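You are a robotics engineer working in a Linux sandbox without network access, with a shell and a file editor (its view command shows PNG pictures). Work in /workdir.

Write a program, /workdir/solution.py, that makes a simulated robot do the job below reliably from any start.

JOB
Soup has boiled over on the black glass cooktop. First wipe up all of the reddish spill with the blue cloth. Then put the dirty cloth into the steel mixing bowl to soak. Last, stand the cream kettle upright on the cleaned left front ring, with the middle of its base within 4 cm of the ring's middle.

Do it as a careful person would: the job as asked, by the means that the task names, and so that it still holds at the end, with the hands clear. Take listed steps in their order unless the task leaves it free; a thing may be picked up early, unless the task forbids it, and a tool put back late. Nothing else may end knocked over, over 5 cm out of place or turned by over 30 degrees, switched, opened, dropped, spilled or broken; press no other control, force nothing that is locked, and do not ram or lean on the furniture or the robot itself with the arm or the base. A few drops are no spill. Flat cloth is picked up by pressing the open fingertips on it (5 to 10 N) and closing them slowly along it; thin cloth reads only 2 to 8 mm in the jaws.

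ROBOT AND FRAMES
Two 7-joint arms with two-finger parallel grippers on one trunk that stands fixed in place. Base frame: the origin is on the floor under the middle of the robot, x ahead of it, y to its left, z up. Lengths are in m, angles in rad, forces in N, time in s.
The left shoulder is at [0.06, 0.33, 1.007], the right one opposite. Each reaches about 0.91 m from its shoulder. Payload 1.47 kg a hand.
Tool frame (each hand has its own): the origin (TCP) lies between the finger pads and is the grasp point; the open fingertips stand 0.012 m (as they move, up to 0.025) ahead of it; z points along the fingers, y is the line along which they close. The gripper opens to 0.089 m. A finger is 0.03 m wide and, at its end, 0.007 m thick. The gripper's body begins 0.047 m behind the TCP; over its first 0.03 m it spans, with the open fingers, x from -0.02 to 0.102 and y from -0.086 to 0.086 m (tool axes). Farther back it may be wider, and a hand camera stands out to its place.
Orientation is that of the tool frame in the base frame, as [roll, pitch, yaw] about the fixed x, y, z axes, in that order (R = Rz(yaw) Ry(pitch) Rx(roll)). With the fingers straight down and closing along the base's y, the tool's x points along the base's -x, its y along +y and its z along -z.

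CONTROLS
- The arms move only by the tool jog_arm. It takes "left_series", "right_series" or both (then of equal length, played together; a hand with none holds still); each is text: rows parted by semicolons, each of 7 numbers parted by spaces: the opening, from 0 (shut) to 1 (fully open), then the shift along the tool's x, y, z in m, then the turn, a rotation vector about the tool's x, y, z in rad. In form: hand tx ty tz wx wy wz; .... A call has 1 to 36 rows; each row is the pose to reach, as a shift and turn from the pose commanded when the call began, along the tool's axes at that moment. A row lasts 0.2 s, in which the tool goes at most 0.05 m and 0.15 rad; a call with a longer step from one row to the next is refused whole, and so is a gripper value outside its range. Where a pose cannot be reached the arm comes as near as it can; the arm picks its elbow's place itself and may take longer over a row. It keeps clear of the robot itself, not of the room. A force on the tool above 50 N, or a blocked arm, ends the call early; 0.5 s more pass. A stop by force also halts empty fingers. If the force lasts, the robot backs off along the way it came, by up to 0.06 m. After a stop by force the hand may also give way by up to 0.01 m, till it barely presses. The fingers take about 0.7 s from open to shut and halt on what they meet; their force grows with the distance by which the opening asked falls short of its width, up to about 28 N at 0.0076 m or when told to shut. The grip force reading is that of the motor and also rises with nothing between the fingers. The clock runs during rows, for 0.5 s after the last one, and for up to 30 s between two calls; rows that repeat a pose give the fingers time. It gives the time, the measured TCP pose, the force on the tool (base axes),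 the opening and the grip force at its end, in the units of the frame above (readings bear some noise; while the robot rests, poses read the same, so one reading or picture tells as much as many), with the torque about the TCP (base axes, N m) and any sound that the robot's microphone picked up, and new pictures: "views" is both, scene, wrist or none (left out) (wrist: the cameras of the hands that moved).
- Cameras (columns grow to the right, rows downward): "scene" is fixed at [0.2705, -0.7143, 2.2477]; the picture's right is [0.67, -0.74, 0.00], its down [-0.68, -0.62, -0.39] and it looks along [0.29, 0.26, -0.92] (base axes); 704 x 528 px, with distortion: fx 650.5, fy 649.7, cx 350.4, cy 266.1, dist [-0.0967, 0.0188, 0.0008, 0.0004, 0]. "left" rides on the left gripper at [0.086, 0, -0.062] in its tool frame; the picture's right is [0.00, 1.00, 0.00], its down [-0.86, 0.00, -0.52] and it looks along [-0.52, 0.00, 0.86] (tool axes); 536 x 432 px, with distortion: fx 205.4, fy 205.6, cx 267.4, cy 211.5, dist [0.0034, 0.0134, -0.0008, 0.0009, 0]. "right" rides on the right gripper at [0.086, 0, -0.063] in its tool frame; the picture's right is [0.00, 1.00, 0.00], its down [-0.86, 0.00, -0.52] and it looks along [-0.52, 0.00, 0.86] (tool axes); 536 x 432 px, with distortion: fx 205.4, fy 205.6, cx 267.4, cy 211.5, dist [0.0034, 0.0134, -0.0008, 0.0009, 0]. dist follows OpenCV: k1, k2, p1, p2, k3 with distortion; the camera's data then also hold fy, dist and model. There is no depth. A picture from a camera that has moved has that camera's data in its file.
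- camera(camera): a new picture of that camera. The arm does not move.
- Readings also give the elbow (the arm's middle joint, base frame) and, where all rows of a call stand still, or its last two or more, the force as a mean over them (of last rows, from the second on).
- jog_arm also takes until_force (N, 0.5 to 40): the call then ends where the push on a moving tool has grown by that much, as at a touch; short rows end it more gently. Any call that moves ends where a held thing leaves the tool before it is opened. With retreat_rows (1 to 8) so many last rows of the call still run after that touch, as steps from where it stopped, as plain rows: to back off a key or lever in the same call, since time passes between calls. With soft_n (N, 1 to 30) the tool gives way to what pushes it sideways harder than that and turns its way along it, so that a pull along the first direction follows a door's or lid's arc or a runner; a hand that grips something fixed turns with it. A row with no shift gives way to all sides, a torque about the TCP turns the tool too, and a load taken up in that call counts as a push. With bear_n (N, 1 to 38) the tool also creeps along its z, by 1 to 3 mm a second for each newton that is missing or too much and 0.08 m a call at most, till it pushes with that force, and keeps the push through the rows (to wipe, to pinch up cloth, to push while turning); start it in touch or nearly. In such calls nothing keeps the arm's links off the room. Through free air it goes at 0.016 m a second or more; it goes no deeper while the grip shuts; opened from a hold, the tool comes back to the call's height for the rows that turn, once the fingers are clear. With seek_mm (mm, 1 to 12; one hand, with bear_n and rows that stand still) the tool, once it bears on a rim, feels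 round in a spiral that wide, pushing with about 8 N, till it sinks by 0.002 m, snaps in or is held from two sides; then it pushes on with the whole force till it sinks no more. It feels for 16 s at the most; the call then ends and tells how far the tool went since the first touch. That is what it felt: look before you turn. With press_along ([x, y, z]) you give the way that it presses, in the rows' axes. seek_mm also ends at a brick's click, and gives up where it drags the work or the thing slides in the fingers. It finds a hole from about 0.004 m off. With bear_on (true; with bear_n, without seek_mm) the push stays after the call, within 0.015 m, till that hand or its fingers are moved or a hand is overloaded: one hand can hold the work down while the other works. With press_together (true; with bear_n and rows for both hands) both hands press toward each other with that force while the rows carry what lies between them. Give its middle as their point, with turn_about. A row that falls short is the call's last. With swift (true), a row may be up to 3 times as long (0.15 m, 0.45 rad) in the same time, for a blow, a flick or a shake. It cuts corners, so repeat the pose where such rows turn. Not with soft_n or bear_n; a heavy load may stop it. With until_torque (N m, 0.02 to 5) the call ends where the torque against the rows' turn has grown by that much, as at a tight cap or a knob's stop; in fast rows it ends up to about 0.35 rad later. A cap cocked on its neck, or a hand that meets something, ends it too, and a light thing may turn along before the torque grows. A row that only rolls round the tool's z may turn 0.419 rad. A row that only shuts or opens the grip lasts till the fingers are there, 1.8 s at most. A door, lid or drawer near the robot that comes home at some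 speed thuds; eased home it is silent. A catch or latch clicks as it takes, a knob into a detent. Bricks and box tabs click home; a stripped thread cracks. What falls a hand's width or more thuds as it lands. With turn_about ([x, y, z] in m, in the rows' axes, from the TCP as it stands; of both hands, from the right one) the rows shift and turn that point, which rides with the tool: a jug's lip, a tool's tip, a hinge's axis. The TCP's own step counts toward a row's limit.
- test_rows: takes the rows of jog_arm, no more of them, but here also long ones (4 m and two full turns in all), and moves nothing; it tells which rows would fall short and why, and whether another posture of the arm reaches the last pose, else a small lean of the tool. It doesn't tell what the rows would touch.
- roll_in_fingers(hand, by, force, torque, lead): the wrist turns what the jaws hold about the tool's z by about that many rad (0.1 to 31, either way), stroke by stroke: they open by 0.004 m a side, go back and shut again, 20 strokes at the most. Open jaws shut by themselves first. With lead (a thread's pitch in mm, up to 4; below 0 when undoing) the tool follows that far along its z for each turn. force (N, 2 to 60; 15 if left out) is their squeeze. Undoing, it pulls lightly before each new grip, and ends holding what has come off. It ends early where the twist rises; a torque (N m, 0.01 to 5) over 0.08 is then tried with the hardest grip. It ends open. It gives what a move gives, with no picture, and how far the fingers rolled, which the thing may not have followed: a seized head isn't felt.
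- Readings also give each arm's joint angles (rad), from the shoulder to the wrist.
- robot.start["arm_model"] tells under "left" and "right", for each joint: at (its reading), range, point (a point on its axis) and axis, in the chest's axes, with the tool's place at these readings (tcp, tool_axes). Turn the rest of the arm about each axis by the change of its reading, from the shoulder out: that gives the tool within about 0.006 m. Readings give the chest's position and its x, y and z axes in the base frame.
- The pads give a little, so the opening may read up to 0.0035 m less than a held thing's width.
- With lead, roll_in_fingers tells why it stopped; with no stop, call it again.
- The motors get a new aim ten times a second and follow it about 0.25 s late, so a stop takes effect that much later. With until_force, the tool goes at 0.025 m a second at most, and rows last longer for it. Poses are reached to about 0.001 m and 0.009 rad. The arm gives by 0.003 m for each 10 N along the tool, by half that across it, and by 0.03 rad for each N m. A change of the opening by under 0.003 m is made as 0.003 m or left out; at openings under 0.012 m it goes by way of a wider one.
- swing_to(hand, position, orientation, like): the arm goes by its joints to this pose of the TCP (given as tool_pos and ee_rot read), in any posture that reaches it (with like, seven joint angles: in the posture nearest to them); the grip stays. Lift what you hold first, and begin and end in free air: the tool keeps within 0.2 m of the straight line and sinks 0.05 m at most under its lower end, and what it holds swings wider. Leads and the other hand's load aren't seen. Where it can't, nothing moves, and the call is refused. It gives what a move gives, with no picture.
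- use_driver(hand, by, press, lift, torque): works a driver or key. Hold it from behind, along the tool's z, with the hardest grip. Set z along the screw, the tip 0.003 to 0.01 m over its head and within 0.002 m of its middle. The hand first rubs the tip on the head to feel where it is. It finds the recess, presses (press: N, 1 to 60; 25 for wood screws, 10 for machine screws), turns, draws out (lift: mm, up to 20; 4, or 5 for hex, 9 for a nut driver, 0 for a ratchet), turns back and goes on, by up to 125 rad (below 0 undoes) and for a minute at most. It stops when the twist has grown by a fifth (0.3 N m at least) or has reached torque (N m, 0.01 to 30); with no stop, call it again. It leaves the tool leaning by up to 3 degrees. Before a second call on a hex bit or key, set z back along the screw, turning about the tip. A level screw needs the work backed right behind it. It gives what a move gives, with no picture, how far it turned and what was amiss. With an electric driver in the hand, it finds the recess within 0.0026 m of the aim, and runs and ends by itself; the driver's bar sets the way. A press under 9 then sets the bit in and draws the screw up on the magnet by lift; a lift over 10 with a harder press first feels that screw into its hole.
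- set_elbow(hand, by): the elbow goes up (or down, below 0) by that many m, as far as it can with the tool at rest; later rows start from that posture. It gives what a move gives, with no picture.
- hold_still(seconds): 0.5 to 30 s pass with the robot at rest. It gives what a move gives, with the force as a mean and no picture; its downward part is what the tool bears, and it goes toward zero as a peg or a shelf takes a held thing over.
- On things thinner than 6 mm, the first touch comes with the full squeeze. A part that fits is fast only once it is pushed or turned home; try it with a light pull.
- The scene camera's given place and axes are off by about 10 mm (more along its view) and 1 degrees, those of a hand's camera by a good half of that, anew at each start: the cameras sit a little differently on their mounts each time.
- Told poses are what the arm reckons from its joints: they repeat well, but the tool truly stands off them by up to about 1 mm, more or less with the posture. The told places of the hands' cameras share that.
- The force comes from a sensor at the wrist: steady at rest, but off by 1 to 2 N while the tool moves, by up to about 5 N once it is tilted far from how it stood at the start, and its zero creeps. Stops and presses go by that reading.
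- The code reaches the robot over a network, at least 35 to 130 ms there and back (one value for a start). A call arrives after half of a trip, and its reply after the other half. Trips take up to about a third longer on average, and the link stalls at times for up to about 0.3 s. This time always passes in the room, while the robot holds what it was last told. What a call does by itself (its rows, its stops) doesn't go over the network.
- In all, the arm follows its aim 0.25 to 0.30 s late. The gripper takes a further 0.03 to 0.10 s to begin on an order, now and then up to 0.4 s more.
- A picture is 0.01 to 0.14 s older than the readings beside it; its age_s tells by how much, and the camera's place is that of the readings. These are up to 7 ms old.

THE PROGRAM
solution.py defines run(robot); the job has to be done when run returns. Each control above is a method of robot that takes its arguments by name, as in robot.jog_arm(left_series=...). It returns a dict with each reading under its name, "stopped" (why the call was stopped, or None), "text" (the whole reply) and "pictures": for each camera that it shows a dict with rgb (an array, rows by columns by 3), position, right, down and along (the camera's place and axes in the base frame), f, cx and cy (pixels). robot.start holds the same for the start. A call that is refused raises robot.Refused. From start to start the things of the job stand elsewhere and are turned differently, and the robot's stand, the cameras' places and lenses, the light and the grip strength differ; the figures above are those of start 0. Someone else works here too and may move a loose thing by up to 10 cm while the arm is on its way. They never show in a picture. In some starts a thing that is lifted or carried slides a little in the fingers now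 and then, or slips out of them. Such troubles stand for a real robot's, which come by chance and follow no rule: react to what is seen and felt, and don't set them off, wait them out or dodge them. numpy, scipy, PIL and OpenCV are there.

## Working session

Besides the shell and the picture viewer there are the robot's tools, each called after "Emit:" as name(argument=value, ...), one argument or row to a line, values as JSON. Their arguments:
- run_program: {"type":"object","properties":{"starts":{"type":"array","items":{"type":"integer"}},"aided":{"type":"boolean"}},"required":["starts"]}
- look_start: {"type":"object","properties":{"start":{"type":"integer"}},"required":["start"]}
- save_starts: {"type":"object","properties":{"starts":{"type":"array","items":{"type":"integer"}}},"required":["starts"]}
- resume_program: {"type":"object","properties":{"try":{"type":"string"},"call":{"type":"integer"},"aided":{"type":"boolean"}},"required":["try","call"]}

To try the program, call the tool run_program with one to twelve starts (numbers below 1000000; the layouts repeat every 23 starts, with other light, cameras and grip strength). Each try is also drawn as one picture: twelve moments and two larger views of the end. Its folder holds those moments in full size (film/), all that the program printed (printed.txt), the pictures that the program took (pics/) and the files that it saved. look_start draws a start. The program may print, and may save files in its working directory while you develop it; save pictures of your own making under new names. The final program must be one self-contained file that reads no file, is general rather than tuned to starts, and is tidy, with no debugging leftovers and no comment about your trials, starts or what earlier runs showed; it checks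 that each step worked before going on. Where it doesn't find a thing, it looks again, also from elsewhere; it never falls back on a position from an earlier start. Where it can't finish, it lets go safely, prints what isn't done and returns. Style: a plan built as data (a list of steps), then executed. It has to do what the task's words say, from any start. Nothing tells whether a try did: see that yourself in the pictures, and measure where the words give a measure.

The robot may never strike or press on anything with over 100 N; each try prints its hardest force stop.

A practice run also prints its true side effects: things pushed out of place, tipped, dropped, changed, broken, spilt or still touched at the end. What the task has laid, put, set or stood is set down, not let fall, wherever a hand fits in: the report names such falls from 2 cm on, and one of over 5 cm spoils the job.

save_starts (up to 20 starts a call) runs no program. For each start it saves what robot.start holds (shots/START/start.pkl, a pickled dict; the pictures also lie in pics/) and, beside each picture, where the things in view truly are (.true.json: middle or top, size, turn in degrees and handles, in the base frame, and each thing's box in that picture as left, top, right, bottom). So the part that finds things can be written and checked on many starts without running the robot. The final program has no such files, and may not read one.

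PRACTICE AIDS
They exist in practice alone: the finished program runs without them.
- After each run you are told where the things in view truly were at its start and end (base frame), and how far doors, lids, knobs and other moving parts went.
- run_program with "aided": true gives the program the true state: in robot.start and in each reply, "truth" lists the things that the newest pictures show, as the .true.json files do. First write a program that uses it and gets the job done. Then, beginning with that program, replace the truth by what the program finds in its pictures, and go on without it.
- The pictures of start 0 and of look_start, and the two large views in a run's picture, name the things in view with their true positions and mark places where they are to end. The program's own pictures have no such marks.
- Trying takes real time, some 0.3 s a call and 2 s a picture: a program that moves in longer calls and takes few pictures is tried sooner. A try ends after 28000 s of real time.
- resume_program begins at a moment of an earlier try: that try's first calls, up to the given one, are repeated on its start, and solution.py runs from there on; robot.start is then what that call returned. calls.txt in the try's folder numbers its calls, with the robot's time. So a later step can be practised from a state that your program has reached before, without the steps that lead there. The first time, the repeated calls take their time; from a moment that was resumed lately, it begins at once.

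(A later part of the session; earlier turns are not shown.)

```bash
cd /workdir; cat > dev/kin.py <<'E'
import numpy as np, pickle
from scipy.spatial.transform import Rotation as Rot
from scipy.optimize import least_squares
S0=pickle.load(open('/workdir/shots/0/start.pkl','rb'))
def fk(q,side='right',model=None):
    m=(model or S0['arm_model'])[side]
    R=np.eye(3);t=np.zeros(3);pts=[]
    for qi,a0,p,ax in zip(q,m['at'],m['point'],m['axis']):
        p=np.array(p);ax=np.array(ax)/np.linalg.norm(ax)
        pts.append(R@p+t)
        Ri=Rot.from_rotvec(ax*(qi-a0)).as_matrix()
        t=R@(p-Ri@p)+t;R=R@Ri
    c=np.array([0,0,1.007])
    return R@np.array(m['tcp'])+t+c,R@np.array(m['tool_axes']).T,np.array(pts)+c
def ik(p,R,q0=None,side='right'):
    m=S0['arm_model'][side];q0=np.array(m['at'] if q0 is None else q0);rg=np.array(m['range'])
    def f(q):
        a,b,_=fk(q,side)
        return np.r_[a-p,0.3*Rot.from_matrix(b@R.T).as_rotvec(),0.002*(q-q0)]
    r=least_squares(f,np.clip(q0,rg[:,0]+.06,rg[:,1]-.06),bounds=(rg[:,0]+.05,rg[:,1]-.05))
    return r.x,np.linalg.norm(r.fun[:6])
def frame(az,tilt,spin):
    # fingers lean 'tilt' from straight down toward heading az; spin 0: camera on far/upper side
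    return (Rot.from_euler('z',az)*Rot.from_euler('y',-tilt)*Rot.from_euler('x',np.pi)*Rot.from_euler('z',spin)).as_matrix()
if __name__=='__main__':
    np.set_printoptions(precision=3,suppress=True,linewidth=150)
    print(frame(0,.5,0))
    q0=[0.3,0.2,0,1.5,0,1.2,0.3]
    for nm,p in [('cloth',(0.802,-0.119,0.93)),('cloth',(0.752,-0.169,0.93)),('clothup',(0.802,-0.119,1.15))]:
        for t in (0,10,15,20,25,30,40):
            az=np.arctan2(p[1]+.33,p[0]-.06)
            q,e=ik(np.array(p),frame(az,np.radians(t),0),q0);print(nm,p,t,round(e,4),q)
    for p in [(0.81,-0.44,1.19),(0.86,-0.5,1.19),(0.536,-0.161,1.17),(0.536,-0.061,1.17)]:
        for t in (30,40,45,60,75,90):
            q,e=ik(np.array(p),frame(0,np.radians(t),np.pi/2),[0.3,0.2,0,1.5,0,1.2,-1.3]);print('k',p,t,round(e,4),q,fk(q)[2][[3,4]].ravel())
E
python3 dev/kin.py
cat > dev/hood.py <<'E'
import pickle,cv2,numpy as np
def ray(pic,uv):
    K=np.array([[pic['f'],0,pic['cx']],[0,pic['fy'],pic['cy']],[0,0,1]])
    n=cv2.undistortPoints(np.array(uv,float).reshape(-1,1,2),K,np.array(pic['dist'],float)).reshape(-1,2)
    d=n[:,:1]*pic['right']+n[:,1:]*pic['down']+pic['along']
    return d/np.linalg.norm(d,axis=1,keepdims=True)
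A=[];b=[]
for s,uv,ox in [(0,(400,100),.536),(0,(590,255),.536),(1,(520,80),.536),(3,(400,50),.586),(4,(250,125),.536),(7,(500,125),.586),(8,(150,215),.536),(10,(160,250),.586),(11,(500,48),.536),(2,(560,120),.536)]:
    p=pickle.load(open(f'shots/{s}/start.pkl','rb'))['pictures']['scene'];d=ray(p,uv)[0];o=p['position']-[ox,0,0]
    print(s,[round(o[0]+(z-o[2])*d[0]/d[2],3) for z in (1.5,1.55,1.6,1.65,1.7)])
E
python3 dev/hood.py
```

```text
[[ 0.878 -0.     0.479]
 [-0.    -1.    -0.   ]
 [ 0.479  0.    -0.878]]
cloth (0.802, -0.119, 0.93) 0 0.051 [ 0.277  1.158  0.001  0.401 -0.001  1.472  0.   ]
cloth (0.802, -0.119, 0.93) 10 0.0174 [ 0.276  1.166  0.005  0.403 -0.005  1.361  0.001]
cloth (0.802, -0.119, 0.93) 15 0.001 [ 0.272  1.145  0.02   0.454 -0.019  1.279  0.004]
cloth (0.802, -0.119, 0.93) 20 0.0001 [ 0.258  0.917  0.039  0.898 -0.037  0.978  0.015]
cloth (0.802, -0.119, 0.93) 25 0.0 [ 0.249  0.821  0.046  1.106 -0.046  0.779  0.022]
cloth (0.802, -0.119, 0.93) 30 0.0 [ 0.241  0.76   0.053  1.257 -0.058  0.602  0.031]
cloth (0.802, -0.119, 0.93) 40 0.0 [ 0.226  0.695  0.061  1.473 -0.099  0.277  0.066]
cloth (0.752, -0.169, 0.93) 0 0.0061 [ 0.227  1.127  0.008  0.41  -0.007  1.592  0.002]
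cloth (0.752, -0.169, 0.93) 10 0.0 [ 0.212  0.773  0.028  1.078 -0.022  1.116  0.01 ]
cloth (0.752, -0.169, 0.93) 15 0.0 [ 0.208  0.685  0.03   1.258 -0.024  0.938  0.012]
cloth (0.752, -0.169, 0.93) 20 0.0 [ 0.204  0.618  0.034  1.403 -0.028  0.771  0.015]
cloth (0.752, -0.169, 0.93) 25 0.0 [ 0.198  0.569  0.038  1.526 -0.034  0.611  0.02 ]
cloth (0.752, -0.169, 0.93) 30 0.0 [ 0.19   0.533  0.045  1.631 -0.045  0.455  0.029]
cloth (0.752, -0.169, 0.93) 40 0.0 [ 0.173  0.498  0.054  1.798 -0.098  0.149  0.074]
clothup (0.802, -0.119, 1.15) 0 0.1128 [ 0.276  0.875  0.003  0.4   -0.002  1.621  0.   ]
clothup (0.802, -0.119, 1.15) 10 0.0787 [ 0.277  0.877 -0.     0.401 -0.     1.519  0.   ]
clothup (0.802, -0.119, 1.15) 15 0.0618 [ 0.277  0.88   0.001  0.401 -0.001  1.466  0.   ]
clothup (0.802, -0.119, 1.15) 20 0.0449 [ 0.277  0.884  0.002  0.401 -0.002  1.412  0.   ]
clothup (0.802, -0.119, 1.15) 25 0.0282 [ 0.276  0.888  0.004  0.402 -0.003  1.355  0.001]
clothup (0.802, -0.119, 1.15) 30 0.0116 [ 0.276  0.893  0.006  0.404 -0.006  1.296  0.001]
clothup (0.802, -0.119, 1.15) 40 0.0 [ 0.254  0.611  0.04   0.972 -0.032  0.861  0.014]
k (0.81, -0.44, 1.19) 30 0.1335 [ 0.036  0.978 -1.523  0.463 -1.578 -1.325 -2.012] [ 0.306 -0.374  1.169  0.594 -0.447  1.356]
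k (0.81, -0.44, 1.19) 40 0.0996 [ 0.023  0.966 -1.458  0.465 -1.578 -1.222 -2.034] [ 0.306 -0.376  1.169  0.593 -0.454  1.355]
k (0.81, -0.44, 1.19) 45 0.0827 [ 0.016  0.961 -1.421  0.467 -1.578 -1.169 -2.049] [ 0.305 -0.378  1.168  0.593 -0.457  1.353]
k (0.81, -0.44, 1.19) 60 0.0001 [ 0.212  0.418 -0.461  1.395  0.774  0.399  0.891] [ 0.223 -0.319  1.256  0.567 -0.392  1.262]
k (0.81, -0.44, 1.19) 75 0.0 [-0.027  0.39  -0.054  1.435  1.479  0.08   0.092] [ 0.22  -0.337  1.258  0.57  -0.364  1.247]
k (0.81, -0.44, 1.19) 90 0.0001 [ 0.126  0.389 -0.33   1.454  2.551  0.328 -0.88 ] [ 0.218 -0.327  1.259  0.563 -0.392  1.249]
k (0.86, -0.5, 1.19) 30 0.1731 [-0.044  1.005 -1.438  0.466 -1.576 -1.198 -2.093] [ 0.309 -0.393  1.158  0.598 -0.49   1.331]
k (0.86, -0.5, 1.19) 40 0.1398 [-0.062  0.995 -1.355  0.47  -1.575 -1.094 -2.127] [ 0.308 -0.397  1.157  0.598 -0.499  1.327]
k (0.86, -0.5, 1.19) 45 0.1232 [-0.072  0.991 -1.306  0.473 -1.575 -1.04  -2.15 ] [ 0.308 -0.399  1.156  0.599 -0.504  1.323]
k (0.86, -0.5, 1.19) 60 0.0001 [-0.065  0.683 -0.311  0.966  0.734  0.559  0.938] [ 0.282 -0.361  1.203  0.616 -0.455  1.26 ]
k (0.86, -0.5, 1.19) 75 0.0 [-0.151  0.617 -0.044  1.141  1.195  0.201  0.359] [ 0.27  -0.364  1.216  0.615 -0.429  1.228]
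k (0.86, -0.5, 1.19) 90 0.0001 [-0.174  0.623 -0.038  1.108  2.235  0.262 -0.658] [ 0.27  -0.369  1.214  0.613 -0.44   1.237]
k (0.536, -0.161, 1.17) 30 0.1334 [ 2.581 -1.342 -0.717  2.008 -1.57   2.238 -3.004] [ 0.312 -0.448  1.112  0.321 -0.187  1.347]
k (0.536, -0.161, 1.17) 40 0.1227 [ 2.151 -1.022 -0.881  2.206 -1.57   1.669 -3.004] [ 0.221 -0.502  1.188  0.304 -0.176  1.29 ]
k (0.536, -0.161, 1.17) 45 0.1108 [ 1.827 -0.795 -0.867  2.296 -1.57   1.275 -3.004] [ 0.146 -0.499  1.236  0.307 -0.188  1.26 ]
k (0.536, -0.161, 1.17) 60 0.0001 [-0.734 -0.884  0.97   2.345  0.915  0.403  1.323] [-0.065 -0.159  1.216  0.285 -0.143  1.23 ]
k (0.536, -0.161, 1.17) 75 0.0001 [ 0.45  -0.213  0.319  2.302  1.431 -0.714  0.508] [ 0.041 -0.321  1.304  0.288 -0.095  1.198]
k (0.536, -0.161, 1.17) 90 0.0001 [ 0.543 -0.112  0.189  2.506  0.893 -1.029  1.029] [ 0.071 -0.312  1.304  0.289 -0.122  1.105]
k (0.536, -0.061, 1.17) 30 0.1121 [ 2.656 -1.149 -0.921  1.884 -1.57   1.995 -3.004] [ 0.304 -0.412  1.156  0.332 -0.111  1.336]
k (0.536, -0.061, 1.17) 40 0.0969 [ 2.413 -0.918 -1.018  2.025 -1.57   1.656 -3.004] [ 0.251 -0.441  1.207  0.315 -0.108  1.3  ]
k (0.536, -0.061, 1.17) 45 0.0857 [ 2.269 -0.786 -1.03   2.084 -1.57   1.47  -3.004] [ 0.215 -0.445  1.233  0.312 -0.112  1.284]
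k (0.536, -0.061, 1.17) 60 0.0001 [-0.872 -1.038  1.143  2.161  0.926  0.538  1.541] [-0.058 -0.115  1.175  0.284 -0.059  1.228]
k (0.536, -0.061, 1.17) 75 0.0001 [ 0.675  0.063  0.309  1.999  1.527 -0.944  0.417] [ 0.103 -0.275  1.296  0.29   0.008  1.204]
k (0.536, -0.061, 1.17) 90 0.0001 [-0.913 -0.587  1.646  2.281  1.182 -0.659  1.213] [ 0.    -0.167  1.249  0.289 -0.035  1.099]
0 [np.float64(0.205), np.float64(0.174), np.float64(0.142), np.float64(0.111), np.float64(0.079)]
0 [np.float64(0.186), np.float64(0.155), np.float64(0.125), np.float64(0.095), np.float64(0.065)]
1 [np.float64(0.226), np.float64(0.19), np.float64(0.153), np.float64(0.117), np.float64(0.08)]
3 [np.float64(0.191), np.float64(0.162), np.float64(0.133), np.float64(0.104), np.float64(0.075)]
4 [np.float64(0.168), np.float64(0.143), np.float64(0.118), np.float64(0.093), np.float64(0.068)]
7 [np.float64(0.176), np.float64(0.147), np.float64(0.118), np.float64(0.089), np.float64(0.061)]
8 [np.float64(0.189), np.float64(0.161), np.float64(0.132), np.float64(0.104), np.float64(0.075)]
10 [np.float64(0.143), np.float64(0.123), np.float64(0.104), np.float64(0.085), np.float64(0.065)]
11 [np.float64(0.16), np.float64(0.132), np.float64(0.103), np.float64(0.075), np.float64(0.046)]
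2 [np.float64(0.22), np.float64(0.183), np.float64(0.146), np.float64(0.108), np.float64(0.071)]
```

```bash
cd /workdir; cat > dev/lib.py <<'E'
import numpy as np, cv2, pickle, json
from scipy.spatial.transform import Rotation as Rot, Slerp
np.set_printoptions(precision=4,suppress=True,linewidth=160)
def frame(az,tilt,spin=0.0):
    return (Rot.from_euler('z',az)*Rot.from_euler('y',-tilt)*Rot.from_euler('x',np.pi)*Rot.from_euler('z',spin)).as_matrix()
rad=np.radians
class Arm:
    def __init__(s,robot,side):
        s.robot=robot;s.side=side;s.grip=1.0;s.take(robot.start)
    def take(s,r):
        s.r=r;s.p=np.array(r[s.side+'_tool_pos']);s.R=Rot.from_euler('xyz',r[s.side+'_ee_rot']).as_matrix()
        s.f=np.array(r[s.side+'_contact_force']);s.w=r[s.side+'_gripper_width'];s.q=np.array(r[s.side+'_joint angles']);s.tq=np.array(r[s.side+'_wrist_torque'])
        return r
    def log(s,tag):
        print(tag,'t',s.r['time_s'],'p',s.p,'z',s.R[:,2],'f',s.f,'tq',s.tq,'w',s.w,s.r[s.side+'_grip_force'],'q',s.q,'stop',s.r['stopped'])
    def rows(s,poses,**kw):
        txt=[]
        for g,p,R in poses:
            t=s.R.T@(p-s.p);w=Rot.from_matrix(s.R.T@R).as_rotvec()
            txt.append(' '.join('%.5f'%v for v in (g,*t,*w)))
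        s.grip=poses[-1][0]
        return s.take(s.robot.jog_arm(**{s.side+'_series':';'.join(txt)},**kw))
    def move(s,p=None,R=None,step=0.035,turn=0.12,**kw):
        p=s.p if p is None else np.array(p,float);R=s.R if R is None else R
        w=Rot.from_matrix(s.R.T@R).as_rotvec()
        n=int(max(1,np.ceil(np.linalg.norm(p-s.p)/step),np.ceil(np.linalg.norm(w)/turn)))
        n=min(n,35)
        return s.rows([(s.grip,s.p+(p-s.p)*k/n,s.R@Rot.from_rotvec(w*k/n).as_matrix()) for k in list(range(1,n+1))+[n]],**kw)
    def jaws(s,g,n=4,**kw):
        g0=s.grip
        return s.rows([(g0+(g-g0)*k/n,s.p,s.R) for k in range(1,n+1)],**kw)
    def swing(s,p,R,like=None):
        kw={} if like is None else {'like':list(like)}
        return s.take(s.robot.swing_to(hand=s.side,position=[float(v) for v in p],orientation=[float(v) for v in Rot.from_matrix(R).as_euler('xyz')],**kw))
def truth(r):
    t=r.get('truth');return {x['name']:x for x in (t['things'] if isinstance(t,dict) else t)}
E
cat > dev/e1.py <<'E'
def run(robot):
    print(robot.start['truth'])
    T=truth(robot.start)
    ring=np.array(T['left front ring']['top']);h=np.array(T['stovetop kettle']['handles'][0]);b=np.array(T['steel mixing bowl']['centre'])
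    L=Arm(robot,'left');A=Arm(robot,'right')
    L.swing([0.40,0.17,1.22],frame(rad(-50),rad(20),np.pi));L.log('L')
    robot.camera(camera='left')
    A.swing([0.42,-0.25,1.2],frame(0,rad(30)),like=[0.3,-0.3,0,1.5,0,1.2,0.3]);A.log('A')
    print(A.r['text'])
    robot.camera(camera='right');robot.camera(camera='scene')
    A.move(ring+[-0.02,0,0.13],frame(0,rad(30)),views='wrist');A.log('ring')
    A.move(ring+[0.15,0,0.17],frame(0,rad(40)),views='wrist');A.log('cloth')
    A.move([b[0]-0.03,b[1],1.17],frame(0,rad(30)),views='wrist');A.log('bowl')
    A.move([h[0]-0.17,h[1],1.15],frame(0,rad(85)),views='wrist');A.log('kettle')
    A.move([h[0]-0.06,h[1],1.24],frame(0,rad(60)),views='wrist');A.log('kettle')
    A.move([h[0]-0.10,h[1],1.22],frame(0,rad(60),np.pi/2),views='both');A.log('kettle')
    print(A.r['text'])
E
cat dev/lib.py dev/e1.py > solution.py
```

```text
(no output)
```

Emit:
run_program(
  starts=[0],
  aided=true,
)

```text
start 0: the program ran to its end; ended at 26 s after 11 calls; force stops 0; side effects: none; picture: runs/003_start0/film.png
truly, at the start (base frame, m): blue microfiber cloth middle [0.752, -0.169, 0.921], its own corners [[0.687, -0.343, 0.918], [0.7, -0.342, 0.925], [0.656, -0.023, 0.924], [0.654, -0.022, 0.918]], 52% lying open; steel mixing bowl middle [0.496, -0.448, 0.965], turned 22.0 degrees; stovetop kettle middle [0.76, -0.508, 1.05], turned -90.0 degrees; left front ring top [0.536, -0.161, 0.915], turned -90.0 degrees
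truly, at the end (base frame, m): blue microfiber cloth middle [0.752, -0.169, 0.921], its own corners [[0.687, -0.343, 0.918], [0.7, -0.342, 0.925], [0.656, -0.023, 0.924], [0.654, -0.022, 0.918]], 52% lying open; steel mixing bowl middle [0.496, -0.448, 0.965], turned 22.0 degrees; stovetop kettle middle [0.76, -0.508, 1.05], turned -90.0 degrees; left front ring top [0.536, -0.161, 0.915], turned -90.0 degrees; kettle lid middle [0.76, -0.49, 1.062], turned -90.0 degrees; kettle whistle cap middle [0.76, -0.613, 1.045], turned to -0.0 degrees (shut 0.0, open 70.0); warming zone knob middle [0.927, -0.503, 1.127], turned to 0.0 degrees (shut 0.0, open 300.0); right rear knob middle [0.927, -0.576, 1.127], turned to 0.0 degrees (shut 0.0, open 300.0); plus ten seconds key middle [0.94, -0.428, 1.147], slid to -0.0 (shut 0.0, open 0.002); timer start key middle [0.932, -0.428, 1.11], slid to -0.0 (shut 0.0, open 0.002); plus one minute key middle [0.94, -0.39, 1.147], slid to -0.0 (shut 0.0, open 0.002); minus ten seconds key middle [0.932, -0.39, 1.11], slid to -0.0 (shut 0.0, open 0.002); right front knob middle [0.927, -0.649, 1.127], turned to 0.0 degrees (shut 0.0, open 300.0); oven light key middle [0.94, -0.277, 1.145], slid to -0.0 (shut 0.0, open 0.002); clear key middle [0.932, -0.277, 1.108], slid to -0.0 (shut 0.0, open 0.002); bake key middle [0.94, -0.245, 1.145], slid to -0.0 (shut 0.0, open 0.002)
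truly, parts that move: oven heat knob turns from 0 (shut) to 300 (open) degrees: 0 at the start, 0 to 0 on the way, 0 at the end; left rear knob turns from 0 (shut) to 300 (open) degrees: 0 at the start, 0 to 0 on the way, 0 at the end; panel lock key slides from 0 (shut) to 2 (open) mm: -0 at the start, -0 to -0 on the way, -0 at the end; clear key slides from 0 (shut) to 2 (open) mm: -0 at the start, -0 to -0 on the way, -0 at the end; left front knob turns from 0 (shut) to 300 (open) degrees: 0 at the start, 0 to 0 on the way, 0 at the end; power boost button slides from 0 (shut) to 3 (open) mm: -0 at the start, -0 to -0 on the way, -0 at the end; bake key slides from 0 (shut) to 2 (open) mm: -0 at the start, -0 to -0 on the way, -0 at the end; oven light key slides from 0 (shut) to 2 (open) mm: -0 at the start, -0 to -0 on the way, -0 at the end
0.03, -0.01]
left_gripper_width: 0.0888
left_grip_force: 0.1
left_joint angles: [-0.635, -0.646, 0.539, 1.841, 0.613, 1.651, 2.231]
left_elbow: [-0.037, 0.2249, 1.2682]
right_tool_pos: [0.4205, -0.2501, 1.2001]
right_ee_rot: [-3.14, -0.523, -0.002]
right_contact_force: [-0.2, -0.8, 2.0]
right_wrist_torque: [0.1, 0.11, 0.07]
right_gripper_width: 0.0888
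right_grip_force: 0.1
right_joint angles: [0.653, -0.721, -0.199, 2.152, -0.38, 1.237, 0.511]
right_elbow: [-0.0571, -0.4321, 1.261]
chest position: [0.0001, -0.0001, 1.0069]
chest axes: [[1.0, 0.0, 0.0], [0.0, 1.0, 0.0], [0.0, 0.0, 1.0]]
ring t 12.4 p [ 0.5152 -0.1608  1.0447] z [ 0.4986  0.0006 -0.8668] f [-0.2 -1.   2. ] tq [0.12 0.11 0.08] w 0.0888 0.0 q [ 0.634 -0.309 -0.195  2.304 -0.424  0.702  0.696] stop None
cloth t 14.4 p [ 0.6866 -0.1609  1.0854] z [ 0.6442 -0.0037 -0.7648] f [-0.7 -1.1  1.9] tq [0.13 0.08 0.14] w 0.0888 0.0 q [ 0.55   0.138 -0.265  1.827 -0.318  0.527  0.518] stop None
bowl t 17.7 p [ 0.4659 -0.4488  1.1693] z [ 0.5012  0.0026 -0.8653] f [ 0.  -0.6  1.8] tq [0.07 0.13 0.06] w 0.0888 0.0 q [ 0.421 -0.674 -0.538  2.149 -0.309  1.068 -0.03 ] stop None
kettle t 20.1 p [ 0.5905 -0.4901  1.1502] z [ 0.9957  0.0018 -0.0926] f [-0.6 -1.3  3.7] tq [0.01 0.51 0.23] w 0.0888 0.0 q [ 0.997 -0.518 -1.351  2.498 -0.422 -0.602 -0.19 ] stop None
kettle t 22.1 p [ 0.699  -0.4895  1.2402] z [ 0.8684 -0.0039 -0.4958] f [-0.6 -1.3  2.8] tq [0.1  0.29 0.2 ] w 0.0888 0.0 q [ 1.442 -0.342 -1.555  1.756 -0.227  0.353 -0.138] stop None
kettle t 25.8 p [ 0.6601 -0.4912  1.2196] z [ 0.8662 -0.0017 -0.4997] f [-1.2 -1.5  2.7] tq [0.11 0.24 0.22] w 0.0888 0.0 q [ 0.845 -0.223 -1.051  1.944  0.23   0.297  1.082] stop None
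time_s: 25.8
left_tool_pos: [0.4, 0.1698, 1.22]
left_ee_rot: [3.14, 0.347, 2.271]
left_contact_force: [0.2, -0.6, -0.1]
left_wrist_torque: [0.08, 0.02, 0.0]
left_gripper_width: 0.0888
left_grip_force: 0.1
left_joint angles: [-0.635, -0.646, 0.539, 1.841, 0.613, 1.651, 2.231]
left_elbow: [-0.037, 0.2249, 1.2682]
right_tool_pos: [0.6601, -0.4912, 1.2196]
right_ee_rot: [-2.094, -0.003, -1.571]
right_contact_force: [-1.2, -1.5, 2.7]
right_wrist_torque: [0.11, 0.24, 0.22]
right_gripper_width: 0.0888
right_grip_force: 0.0
right_joint angles: [0.845, -0.223, -1.051, 1.944, 0.23, 0.297, 1.082]
right_elbow: [0.0679, -0.3901, 1.299]
right joints allow a turn about the tool's z of: [2.094, -5.061]
chest position: [0.0001, -0.0001, 1.0069]
chest axes: [[1.0, 0.0, 0.0], [0.0, 1.0, 0.0], [0.0, 0.0, 1.0]]
```

```bash
cd /workdir; ls runs/003_start0 runs/003_start0/pics; cat runs/003_start0/calls.txt | cut -c1-150; head -c 1200 runs/003_start0/printed.txt; cat > dev/sheet.py <<'E'
import sys,cv2,numpy as np,glob,os
# sheet.py out cols width files...
out,cols,w=sys.argv[1],int(sys.argv[2]),int(sys.argv[3])
ims=[]
for f in sys.argv[4:]:
    im=cv2.imread(f);h=int(w*0.79);im=cv2.resize(im,(w,h),interpolation=cv2.INTER_AREA if im.shape[1]>w else cv2.INTER_CUBIC)
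    cv2.putText(im,os.path.basename(f)[:-4],(5,18),0,0.6,(0,255,255),2);ims.append(im)
while len(ims)%cols: ims.append(np.zeros_like(ims[0]))
cv2.imwrite(out,np.vstack([np.hstack(ims[i:i+cols]) for i in range(0,len(ims),cols)]),[1,90])
E
python3 dev/sheet.py dev/s.jpg 3 600 $(ls runs/003_start0/pics/*.png | tail -n +1 | grep -v 000_ | head -9)
```

```text
runs/003_start0:
calls.txt
film
film.png
pics
printed.txt
solution.py

runs/003_start0/pics:
000_left.json
000_left.png
000_right.json
000_right.png
000_scene.json
000_scene.png
003_left.json
003_left.png
005_right.json
005_right.png
006_scene.json
006_scene.png
007_right.json
007_right.png
008_right.json
008_right.png
009_right.json
009_right.png
011_right.json
011_right.png
012_right.json
012_right.png
013_right.json
013_right.png
013_scene.json
013_scene.png
1 5.7 s swing_to
2 5.9 s camera
3 10.1 s swing_to
4 10.2 s camera
5 10.3 s camera
6 12.4 s jog_arm
7 14.4 s jog_arm
8 17.7 s jog_arm
9 20.1 s jog_arm
10 22.1 s jog_arm
11 25.8 s jog_arm
[{'name': 'blue microfiber cloth', 'centre': [0.752, -0.169, 0.921], 'corners': [[0.849, -0.315, 0.927], [0.813, 0.003, 0.918], [0.654, -0.022, 0.918], [0.687, -0.343, 0.918]], 'top_z': 0.929, 'own_corners': [[0.687, -0.343, 0.918], [0.7, -0.342, 0.925], [0.656, -0.023, 0.924], [0.654, -0.022, 0.918]], 'lies_open': 0.52}, {'name': 'steel mixing bowl', 'centre': [0.496, -0.448, 0.965], 'size': [0.22, 0.217, 0.1], 'yaw': 22.0, 'tilt': 0, 'foot_top_z': [0.915, 1.015]}, {'name': 'stovetop kettle', 'centre': [0.76, -0.508, 1.05], 'size': [0.242, 0.201, 0.269], 'yaw': -90.0, 'tilt': 0, 'foot_top_z': [0.915, 1.184], 'handles': [[0.76, -0.49, 1.17]]}, {'name': 'left front ring', 'top': [0.536, -0.161, 0.915], 'size': [0.25, 0.25], 'yaw': -90.0}]
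L t 5.7 p [0.4    0.1698 1.22  ] z [ 0.2206 -0.2588 -0.9404] f [ 0.2 -0.4 -0.3] tq [0.03 0.   0.  ] w 0.0888 0.0 q [-0.637 -0.646  0.539  1.841  0.613  1.651  2.232] stop None
A t 10.1 p [ 0.4205 -0.2501  1.2001] z [ 0.4995  0.0006 -0.8663] f [-0.2 -0.8  2. ] tq [0.1  0.11 0.07] w 0.0888 0.1 q [ 0.653 -0.721 -0.199  2.152 -0.38   1.237  0.511] stop None
time_s: 10.1
left_tool_pos: [0.4, 0.1698, 1.22]
left_ee_rot: [3.14, 0.347, 2.271]
left_contact_f
```

View /workdir/dev/s.jpg

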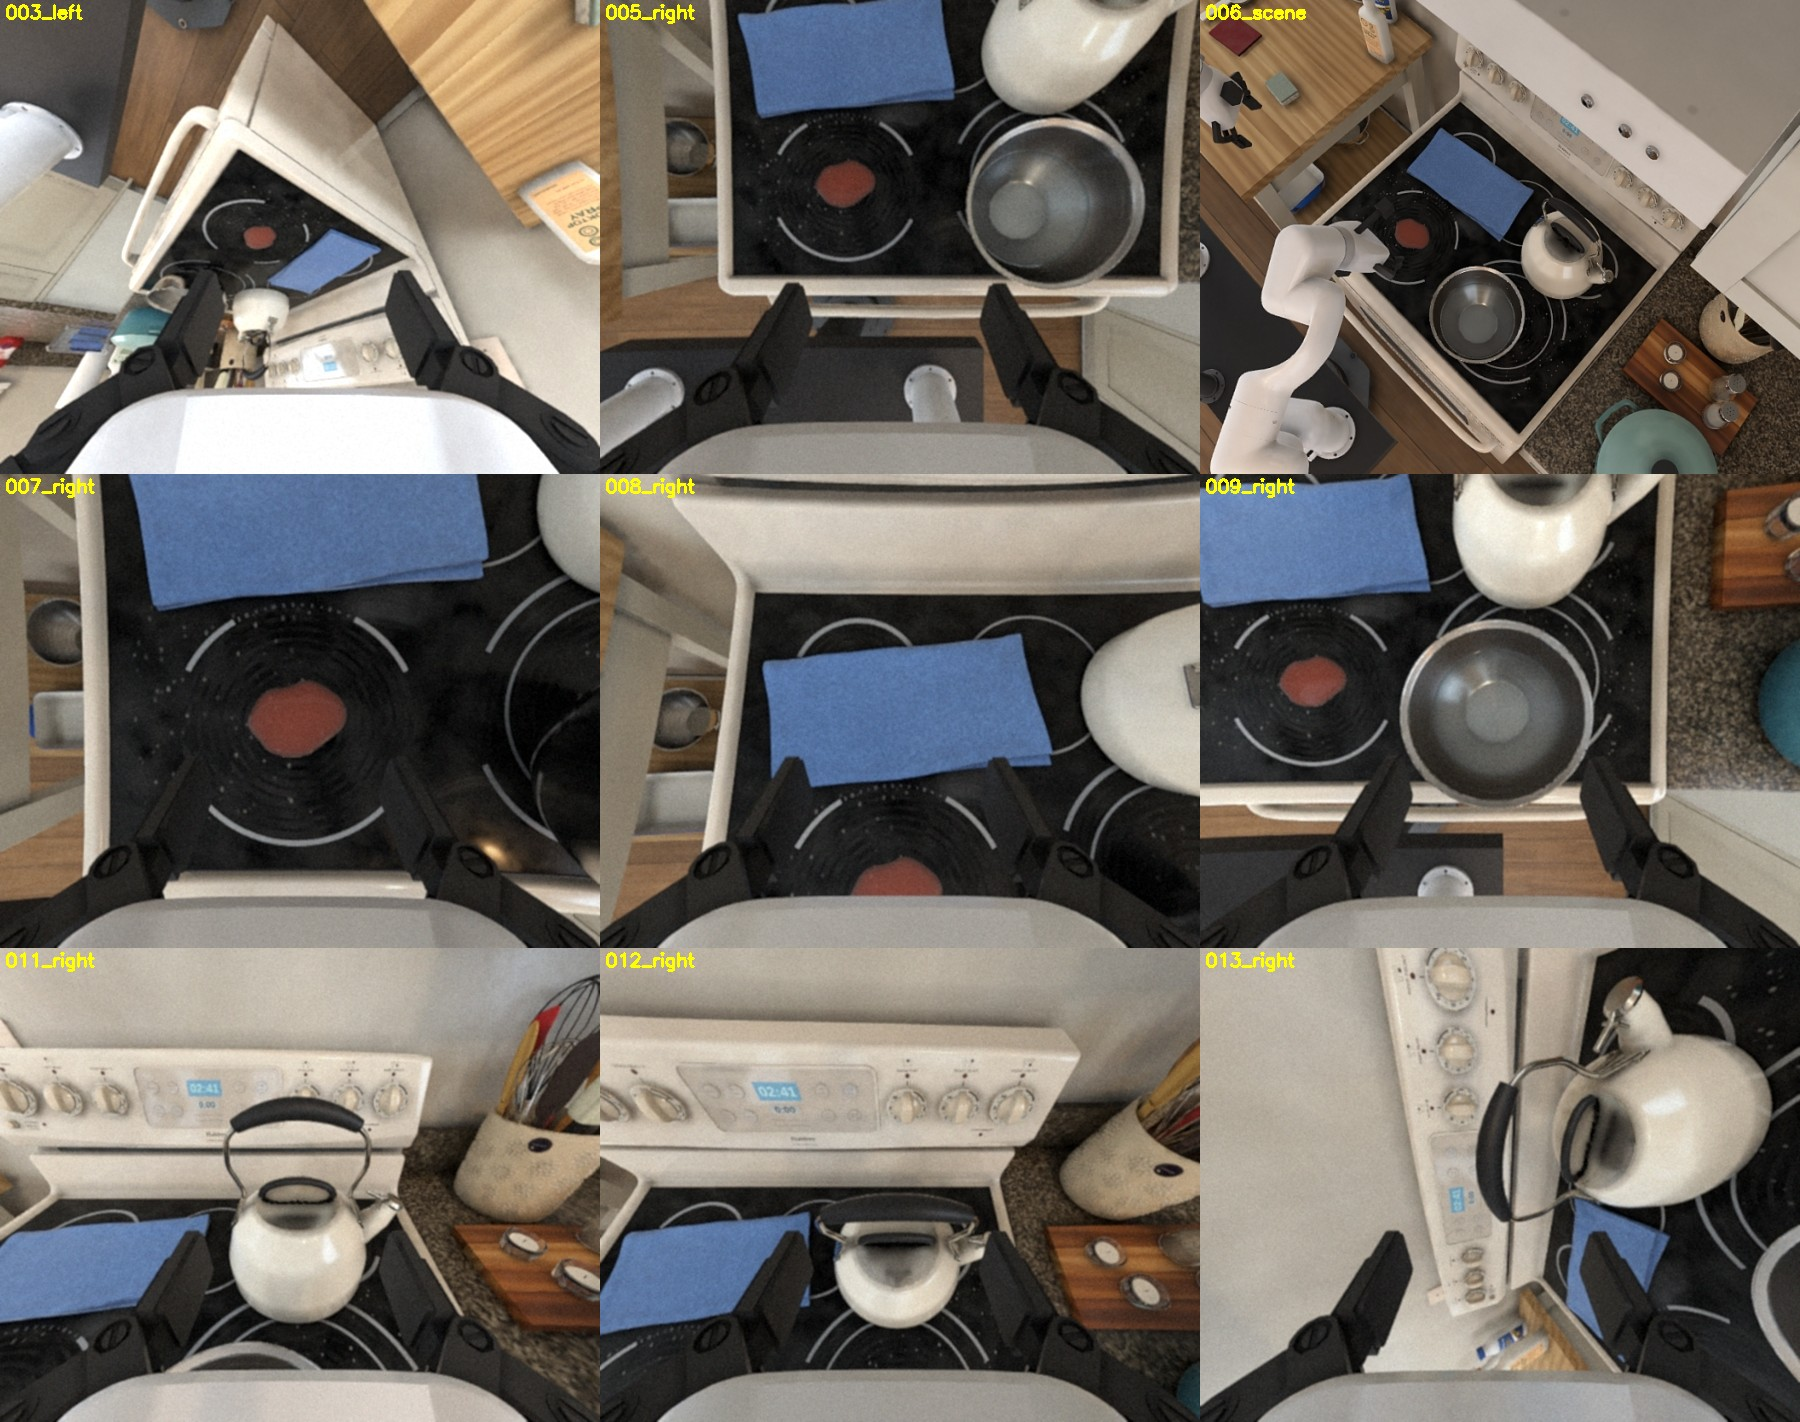

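```bash
cd /workdir; cat > dev/e2.py <<'E'
def run(robot):
    T=truth(robot.start)
    ring=np.array(T['left front ring']['top']);c=np.array(T['blue microfiber cloth']['centre']);b=np.array(T['steel mixing bowl']['centre'])
    L=Arm(robot,'left');A=Arm(robot,'right')
    L.swing([0.50,0.12,1.10],frame(rad(-75),rad(30),np.pi));L.log('L')
    A.swing([0.45,-0.22,1.15],frame(0,rad(30)),like=[0.3,-0.3,0,1.5,0,1.2,0.3]);A.log('A')
    R=frame(rad(6),rad(20))
    A.move([c[0]-0.01,c[1],0.97],R);A.log('above')
    A.move([c[0]-0.01,c[1],0.92],R,step=0.004,until_force=4);A.log('touch')
    robot.camera(camera='left')
    d=R.T@np.array([0,0,-1.])
    A.jaws(1,n=4,bear_n=8,press_along=list(d));A.log('bear')
    A.jaws(0,n=14,bear_n=8,press_along=list(d),views='wrist');A.log('pinch');print(A.r['text'][-400:])
    robot.camera(camera='left')
    A.move(A.p+[0,0,0.04],step=0.01);A.log('lift');robot.camera(camera='left')
    A.move([0.66,c[1],1.17],frame(0,rad(20)),step=0.02,views='both');A.log('lift');robot.camera(camera='left')
E
cat dev/lib.py dev/e2.py > solution.py
```

```text
(no output)
```

Emit:
run_program(
  starts=[0],
  aided=true,
)

```text
start 0: the program ran to its end; ended at 28 s after 12 calls; force stops 0; side effects: blue cloth is still touched; picture: runs/004_start0/film.png
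truly, at the start (base frame, m): blue microfiber cloth middle [0.752, -0.169, 0.921], its own corners [[0.687, -0.343, 0.918], [0.7, -0.342, 0.925], [0.656, -0.023, 0.924], [0.654, -0.022, 0.918]], 52% lying open; steel mixing bowl middle [0.496, -0.448, 0.965], turned 22.0 degrees; stovetop kettle middle [0.76, -0.508, 1.05], turned -90.0 degrees; left front ring top [0.536, -0.161, 0.915], turned -90.0 degrees
truly, at the end (base frame, m): blue microfiber cloth middle [0.67, -0.169, 1.098], its own corners [[0.58, -0.2, 1.025], [0.59, -0.203, 1.031], [0.591, -0.143, 1.034], [0.596, -0.153, 1.019]], 8% lying open; steel mixing bowl middle [0.496, -0.448, 0.965], turned 22.0 degrees; stovetop kettle middle [0.76, -0.508, 1.05], turned -90.0 degrees; left front ring top [0.536, -0.161, 0.915], turned -90.0 degrees; oven heat knob middle [0.927, -0.169, 1.127], turned to 0.0 degrees (shut 0.0, open 300.0); left rear knob middle [0.927, -0.094, 1.127], turned to 0.0 degrees (shut 0.0, open 300.0); panel lock key middle [0.932, -0.245, 1.108], slid to -0.0 (shut 0.0, open 0.002); bake key middle [0.94, -0.245, 1.145], slid to -0.0 (shut 0.0, open 0.002); clear key middle [0.932, -0.277, 1.108], slid to -0.0 (shut 0.0, open 0.002); oven light key middle [0.94, -0.277, 1.145], slid to -0.0 (shut 0.0, open 0.002); left front knob middle [0.928, -0.019, 1.127], turned to 0.0 degrees (shut 0.0, open 300.0); power boost button middle [0.924, 0.01, 1.082], slid to -0.0 (shut 0.0, open 0.003); minus ten seconds key middle [0.932, -0.39, 1.11], slid to -0.0 (shut 0.0, open 0.002); kettle lid middle [0.76, -0.49, 1.062], turned -90.0 degrees; plus one minute key middle [0.94, -0.39, 1.147], slid to -0.0 (shut 0.0, open 0.002); timer start key middle [0.932, -0.428, 1.11], slid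 to -0.0 (shut 0.0, open 0.002)
truly, parts that move: power boost button slides from 0 (shut) to 3 (open) mm: -0 at the start, -0 to -0 on the way, -0 at the end; oven heat knob turns from 0 (shut) to 300 (open) degrees: 0 at the start, 0 to 0 on the way, 0 at the end; panel lock key slides from 0 (shut) to 2 (open) mm: -0 at the start, -0 to -0 on the way, -0 at the end; left rear knob turns from 0 (shut) to 300 (open) degrees: 0 at the start, 0 to 0 on the way, 0 at the end; clear key slides from 0 (shut) to 2 (open) mm: -0 at the start, -0 to -0 on the way, -0 at the end; bake key slides from 0 (shut) to 2 (open) mm: -0 at the start, -0 to -0 on the way, -0 at the end; oven light key slides from 0 (shut) to 2 (open) mm: -0 at the start, -0 to -0 on the way, -0 at the end; left front knob turns from 0 (shut) to 300 (open) degrees: 0 at the start, 0 to 0 on the way, 0 at the end
L t 5.3 p [0.5    0.1194 1.0999] z [ 0.1284 -0.48   -0.8678] f [ 0.2 -0.6 -0.3] tq [ 0.06  0.   -0.01] w 0.0888 0.0 q [-0.077 -0.206  0.3    1.995  0.571  1.147  1.868] stop None
A t 9.8 p [ 0.4502 -0.22    1.1499] z [ 0.4986 -0.0026 -0.8668] f [ 0.1 -0.6  1.6] tq [0.07 0.12 0.06] w 0.0888 0.0 q [ 0.941 -0.677 -0.386  2.229 -0.572  1.143  0.712] stop None
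above t 12.6 p [ 0.742  -0.169   0.9703] z [ 0.3423  0.042  -0.9387] f [-0.5 -0.4  0.6] tq [ 0.04 -0.06  0.03] w 0.0888 0.0 q [ 0.702  0.641 -0.644  1.381  0.428  0.897 -0.094] stop None
touch t 15.5 p [ 0.7426 -0.1687  0.9373] z [ 0.338   0.0379 -0.9404] f [-0.2 -0.5  2.9] tq [0.08 0.02 0.04] w 0.0888 0.0 q [ 0.695  0.668 -0.618  1.426  0.44   0.827 -0.105] stop stopped in row 11 (right hand): the force on the tool changed by as much as was asked; the commanded pose now lies on the row's line, as far along as the tool got
bear t 17.1 p [ 0.7426 -0.1685  0.9361] z [ 0.3411  0.0353 -0.9394] f [-0.5 -0.6  7.5] tq [-0.02  0.1   0.03] w 0.0893 0.6 q [ 0.696  0.668 -0.618  1.431  0.44   0.819 -0.105] stop None
pinch t 23.0 p [ 0.7431 -0.1683  0.9487] z [ 0.3427  0.0377 -0.9387] f [-0.2  0.2  8.7] tq [0.01 0.06 0.03] w 0.0108 27.2 q [ 0.693  0.658 -0.62   1.412  0.429  0.845 -0.096] stop None
5, -0.49, 9.52]
right_wrist_torque: [0.01, 0.06, 0.03]
right_gripper_width: 0.0108
right_grip_force: 27.2
right_joint angles: [0.693, 0.658, -0.62, 1.412, 0.429, 0.845, -0.096]
right_elbow: [0.2429, -0.2171, 1.213]
right joints allow a turn about the tool's z of: [3.316, -3.316]
chest position: [-0.0001, -0.0001, 1.0069]
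chest axes: [[1.0, 0.0, 0.0002], [0.0, 1.0, -0.0001], [-0.0002, 0.0001, 1.0]]
lift t 25.0 p [ 0.7427 -0.1686  0.9831] z [ 0.3373  0.0353 -0.9407] f [-0.4  0.   1.2] tq [ 0.   -0.01  0.02] w 0.0108 26.8 q [ 0.682  0.634 -0.627  1.34   0.398  0.939 -0.075] stop None
lift t 28.1 p [ 0.6593 -0.1686  1.1695] z [ 0.3467 -0.0009 -0.938 ] f [-0.2 -0.7  0.5] tq [0.11 0.   0.17] w 0.0108 26.4 q [ 0.834  0.34  -0.719  1.222  0.162  1.309  0.169] stop None
```

```bash
cd /workdir; python3 dev/sheet.py dev/s.jpg 4 450 $(ls runs/004_start0/pics/*.png | grep -v 000_ | head -8) runs/004_start0/film/*12*.png; ls runs/004_start0/film
```

```text
00_0s.png
01_0s.png
02_5s.png
03_5s.png
04_13s.png
05_13s.png
06_23s.png
07_23s.png
08_28s.png
09_28s.png
10_28s.png
11_28s.png[ WARN:0@0.063] global loadsave.cpp:275 findDecoder imread_('runs/004_start0/film/*12*.png'): can't open/read file: check file path/integrity
Traceback (most recent call last):
  File "/workdir/dev/sheet.py", line 6, in <module>
    im=cv2.imread(f);h=int(w*0.79);im=cv2.resize(im,(w,h),interpolation=cv2.INTER_AREA if im.shape[1]>w else cv2.INTER_CUBIC)
                                                                                          ^^^^^^^^
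AttributeError: 'NoneType' object has no attribute 'shape'
```

View /workdir/runs/004_start0/film.png

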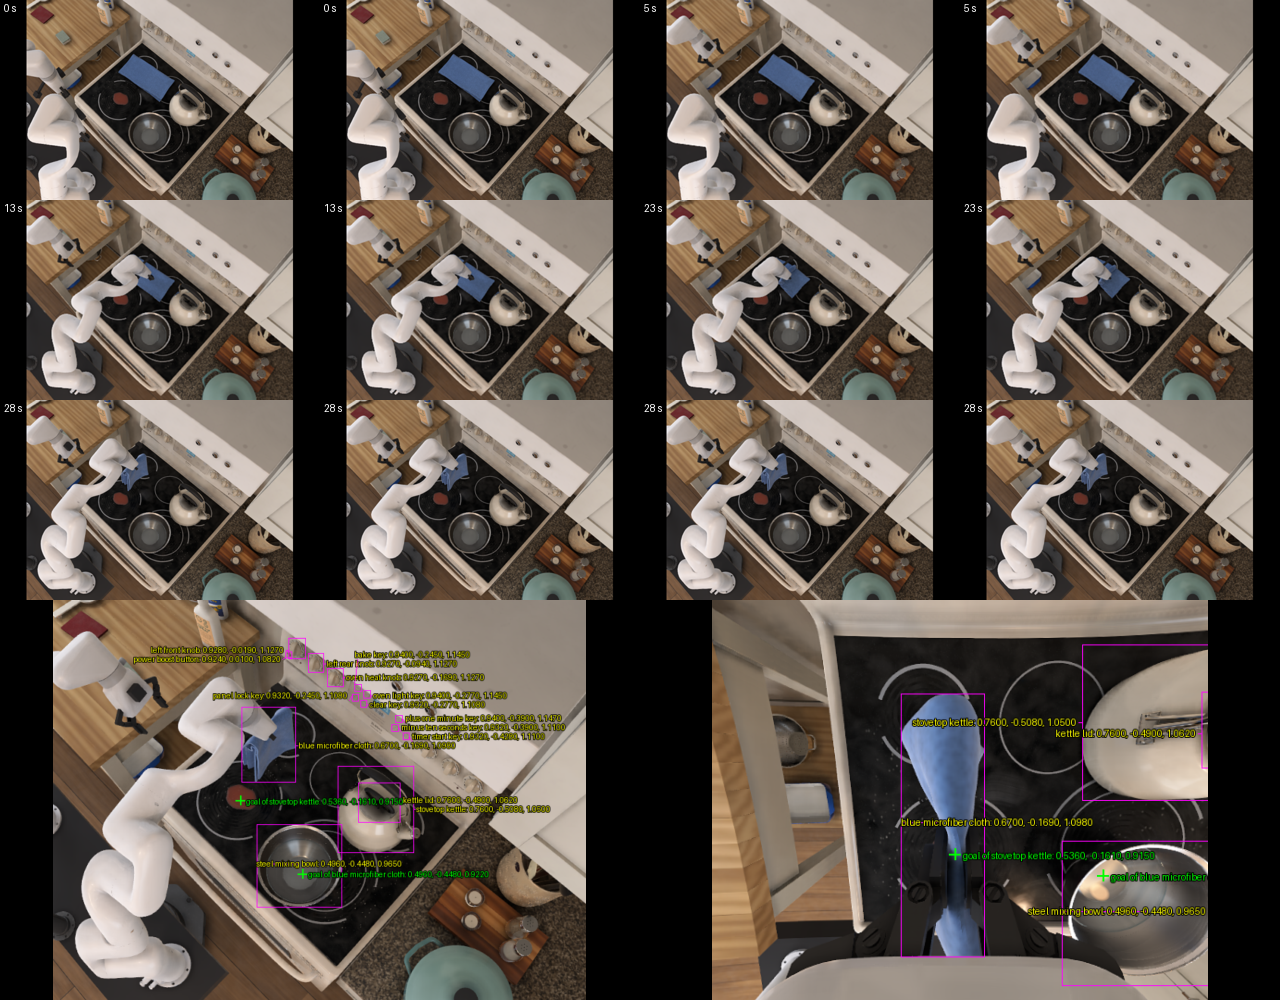

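```bash
cd /workdir; cat > dev/e3.py <<'E'
def run(robot):
    ring=np.array([0.536,-0.161,0.915])
    L=Arm(robot,'left');A=Arm(robot,'right');A.grip=0
    R=frame(0,0)
    A.move([ring[0]+0.09,ring[1],1.10],R);A.log('above');robot.camera(camera='left')
    A.move([ring[0]+0.07,ring[1],0.97],R,step=0.015);A.log('above');robot.camera(camera='left')
    A.move([ring[0]+0.07,ring[1],0.92],R,step=0.004,until_force=4);A.log('touch');robot.camera(camera='left')
    p=A.p.copy()
    A.rows([(0,p+[-0.01*k,0,0],R) for k in range(0,15)],bear_n=8,views='wrist');A.log('wipe');robot.camera(camera='left')
    A.move([ring[0]+0.12,ring[1],1.15],R,step=0.02,views='both');A.log('lift');robot.camera(camera='left')
E
cat dev/lib.py dev/e3.py > solution.py
```

```text
(no output)
```

Emit:
resume_program(
  try="004_start0",
  call=12,
  aided=true,
)

```text
start 0: the program ran to its end; ended at 42 s after 10 calls; force stops 0; side effects: blue cloth is still touched; picture: runs/005_start0/film.png
truly, at the start (base frame, m): blue microfiber cloth middle [0.752, -0.169, 0.921], its own corners [[0.687, -0.343, 0.918], [0.7, -0.342, 0.925], [0.656, -0.023, 0.924], [0.654, -0.022, 0.918]], 52% lying open; steel mixing bowl middle [0.496, -0.448, 0.965], turned 22.0 degrees; stovetop kettle middle [0.76, -0.508, 1.05], turned -90.0 degrees; left front ring top [0.536, -0.161, 0.915], turned -90.0 degrees
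truly, at the end (base frame, m): blue microfiber cloth middle [0.63, -0.163, 1.057], its own corners [[0.529, -0.192, 1.008], [0.535, -0.206, 1.018], [0.546, -0.103, 1.025], [0.561, -0.128, 0.992]], 11% lying open; steel mixing bowl middle [0.496, -0.448, 0.965], turned 22.0 degrees; stovetop kettle middle [0.76, -0.508, 1.05], turned -90.0 degrees; left front ring top [0.536, -0.161, 0.915], turned -90.0 degrees; oven heat knob middle [0.927, -0.169, 1.127], turned to 0.0 degrees (shut 0.0, open 300.0); left rear knob middle [0.927, -0.094, 1.127], turned to 0.0 degrees (shut 0.0, open 300.0); panel lock key middle [0.932, -0.245, 1.108], slid to -0.0 (shut 0.0, open 0.002); bake key middle [0.94, -0.245, 1.145], slid to -0.0 (shut 0.0, open 0.002); clear key middle [0.932, -0.277, 1.108], slid to -0.0 (shut 0.0, open 0.002); left front knob middle [0.928, -0.019, 1.127], turned to 0.0 degrees (shut 0.0, open 300.0); oven light key middle [0.94, -0.277, 1.145], slid to -0.0 (shut 0.0, open 0.002); power boost button middle [0.924, 0.01, 1.082], slid to -0.0 (shut 0.0, open 0.003); kettle lid middle [0.76, -0.49, 1.062], turned -90.0 degrees; minus ten seconds key middle [0.932, -0.39, 1.11], slid to -0.0 (shut 0.0, open 0.002); plus one minute key middle [0.94, -0.39, 1.147], slid to -0.0 (shut 0.0, open 0.002); white scrub sponge middle [0.582, 0.45, 0.914]
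truly, parts that move: power boost button slides from 0 (shut) to 3 (open) mm: -0 at the start, -0 to -0 on the way, -0 at the end; oven heat knob turns from 0 (shut) to 300 (open) degrees: 0 at the start, 0 to 0 on the way, 0 at the end; panel lock key slides from 0 (shut) to 2 (open) mm: -0 at the start, -0 to -0 on the way, -0 at the end; left rear knob turns from 0 (shut) to 300 (open) degrees: 0 at the start, 0 to 0 on the way, 0 at the end; clear key slides from 0 (shut) to 2 (open) mm: -0 at the start, -0 to -0 on the way, -0 at the end; bake key slides from 0 (shut) to 2 (open) mm: -0 at the start, -0 to -0 on the way, -0 at the end; oven light key slides from 0 (shut) to 2 (open) mm: -0 at the start, -0 to -0 on the way, -0 at the end; left front knob turns from 0 (shut) to 300 (open) degrees: 0 at the start, 0 to 0 on the way, 0 at the end
above t 29.8 p [ 0.6251 -0.1605  1.0996] z [-0.003   0.0004 -1.    ] f [ 0.   0.  -1.2] tq [ 0.03 -0.02  0.09] w 0.0103 26.5 q [ 0.702  0.541 -0.691  1.023  0.337  1.681  0.126] stop None
above t 32.5 p [ 0.6065 -0.1604  0.9715] z [ 0.003   0.0016 -1.    ] f [0.7 0.2 2.6] tq [ 0.03 -0.06  0.08] w 0.0103 26.5 q [ 0.848  0.415 -0.675  1.581  0.271  1.237  0.126] stop None
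touch t 34.1 p [ 0.607  -0.1613  0.9683] z [ 0.003   0.0016 -1.    ] f [0.3 0.5 3.6] tq [-0.01 -0.05  0.07] w 0.0103 26.6 q [ 0.873  0.426 -0.709  1.587  0.29   1.23   0.112] stop stopped in row 4 (right hand): the force on the tool changed by as much as was asked; the commanded pose now lies on the row's line, as far along as the tool got
wipe t 37.9 p [ 0.4685 -0.1607  0.965 ] z [ 0.012   0.0036 -0.9999] f [ 3.3 -0.4  8.2] tq [ 0.   -0.08  0.09] w 0.0103 26.3 q [ 1.079 -0.12  -0.66   2.154 -0.087  1.072  0.461] stop None
lift t 41.7 p [ 0.6414 -0.1613  1.1292] z [-0.012  -0.0016 -0.9999] f [-0.3 -0.6 -0.3] tq [ 0.13 -0.07  0.06] w 0.0103 26.8 q [ 0.394  0.826 -0.538  0.367  0.424  2.004  0.192] stop None
```

```bash
cd /workdir; python3 dev/sheet.py dev/s.jpg 3 536 $(ls runs/005_start0/pics/*.png | grep -v 000_ | head -9)
```

```text
(no output)
```

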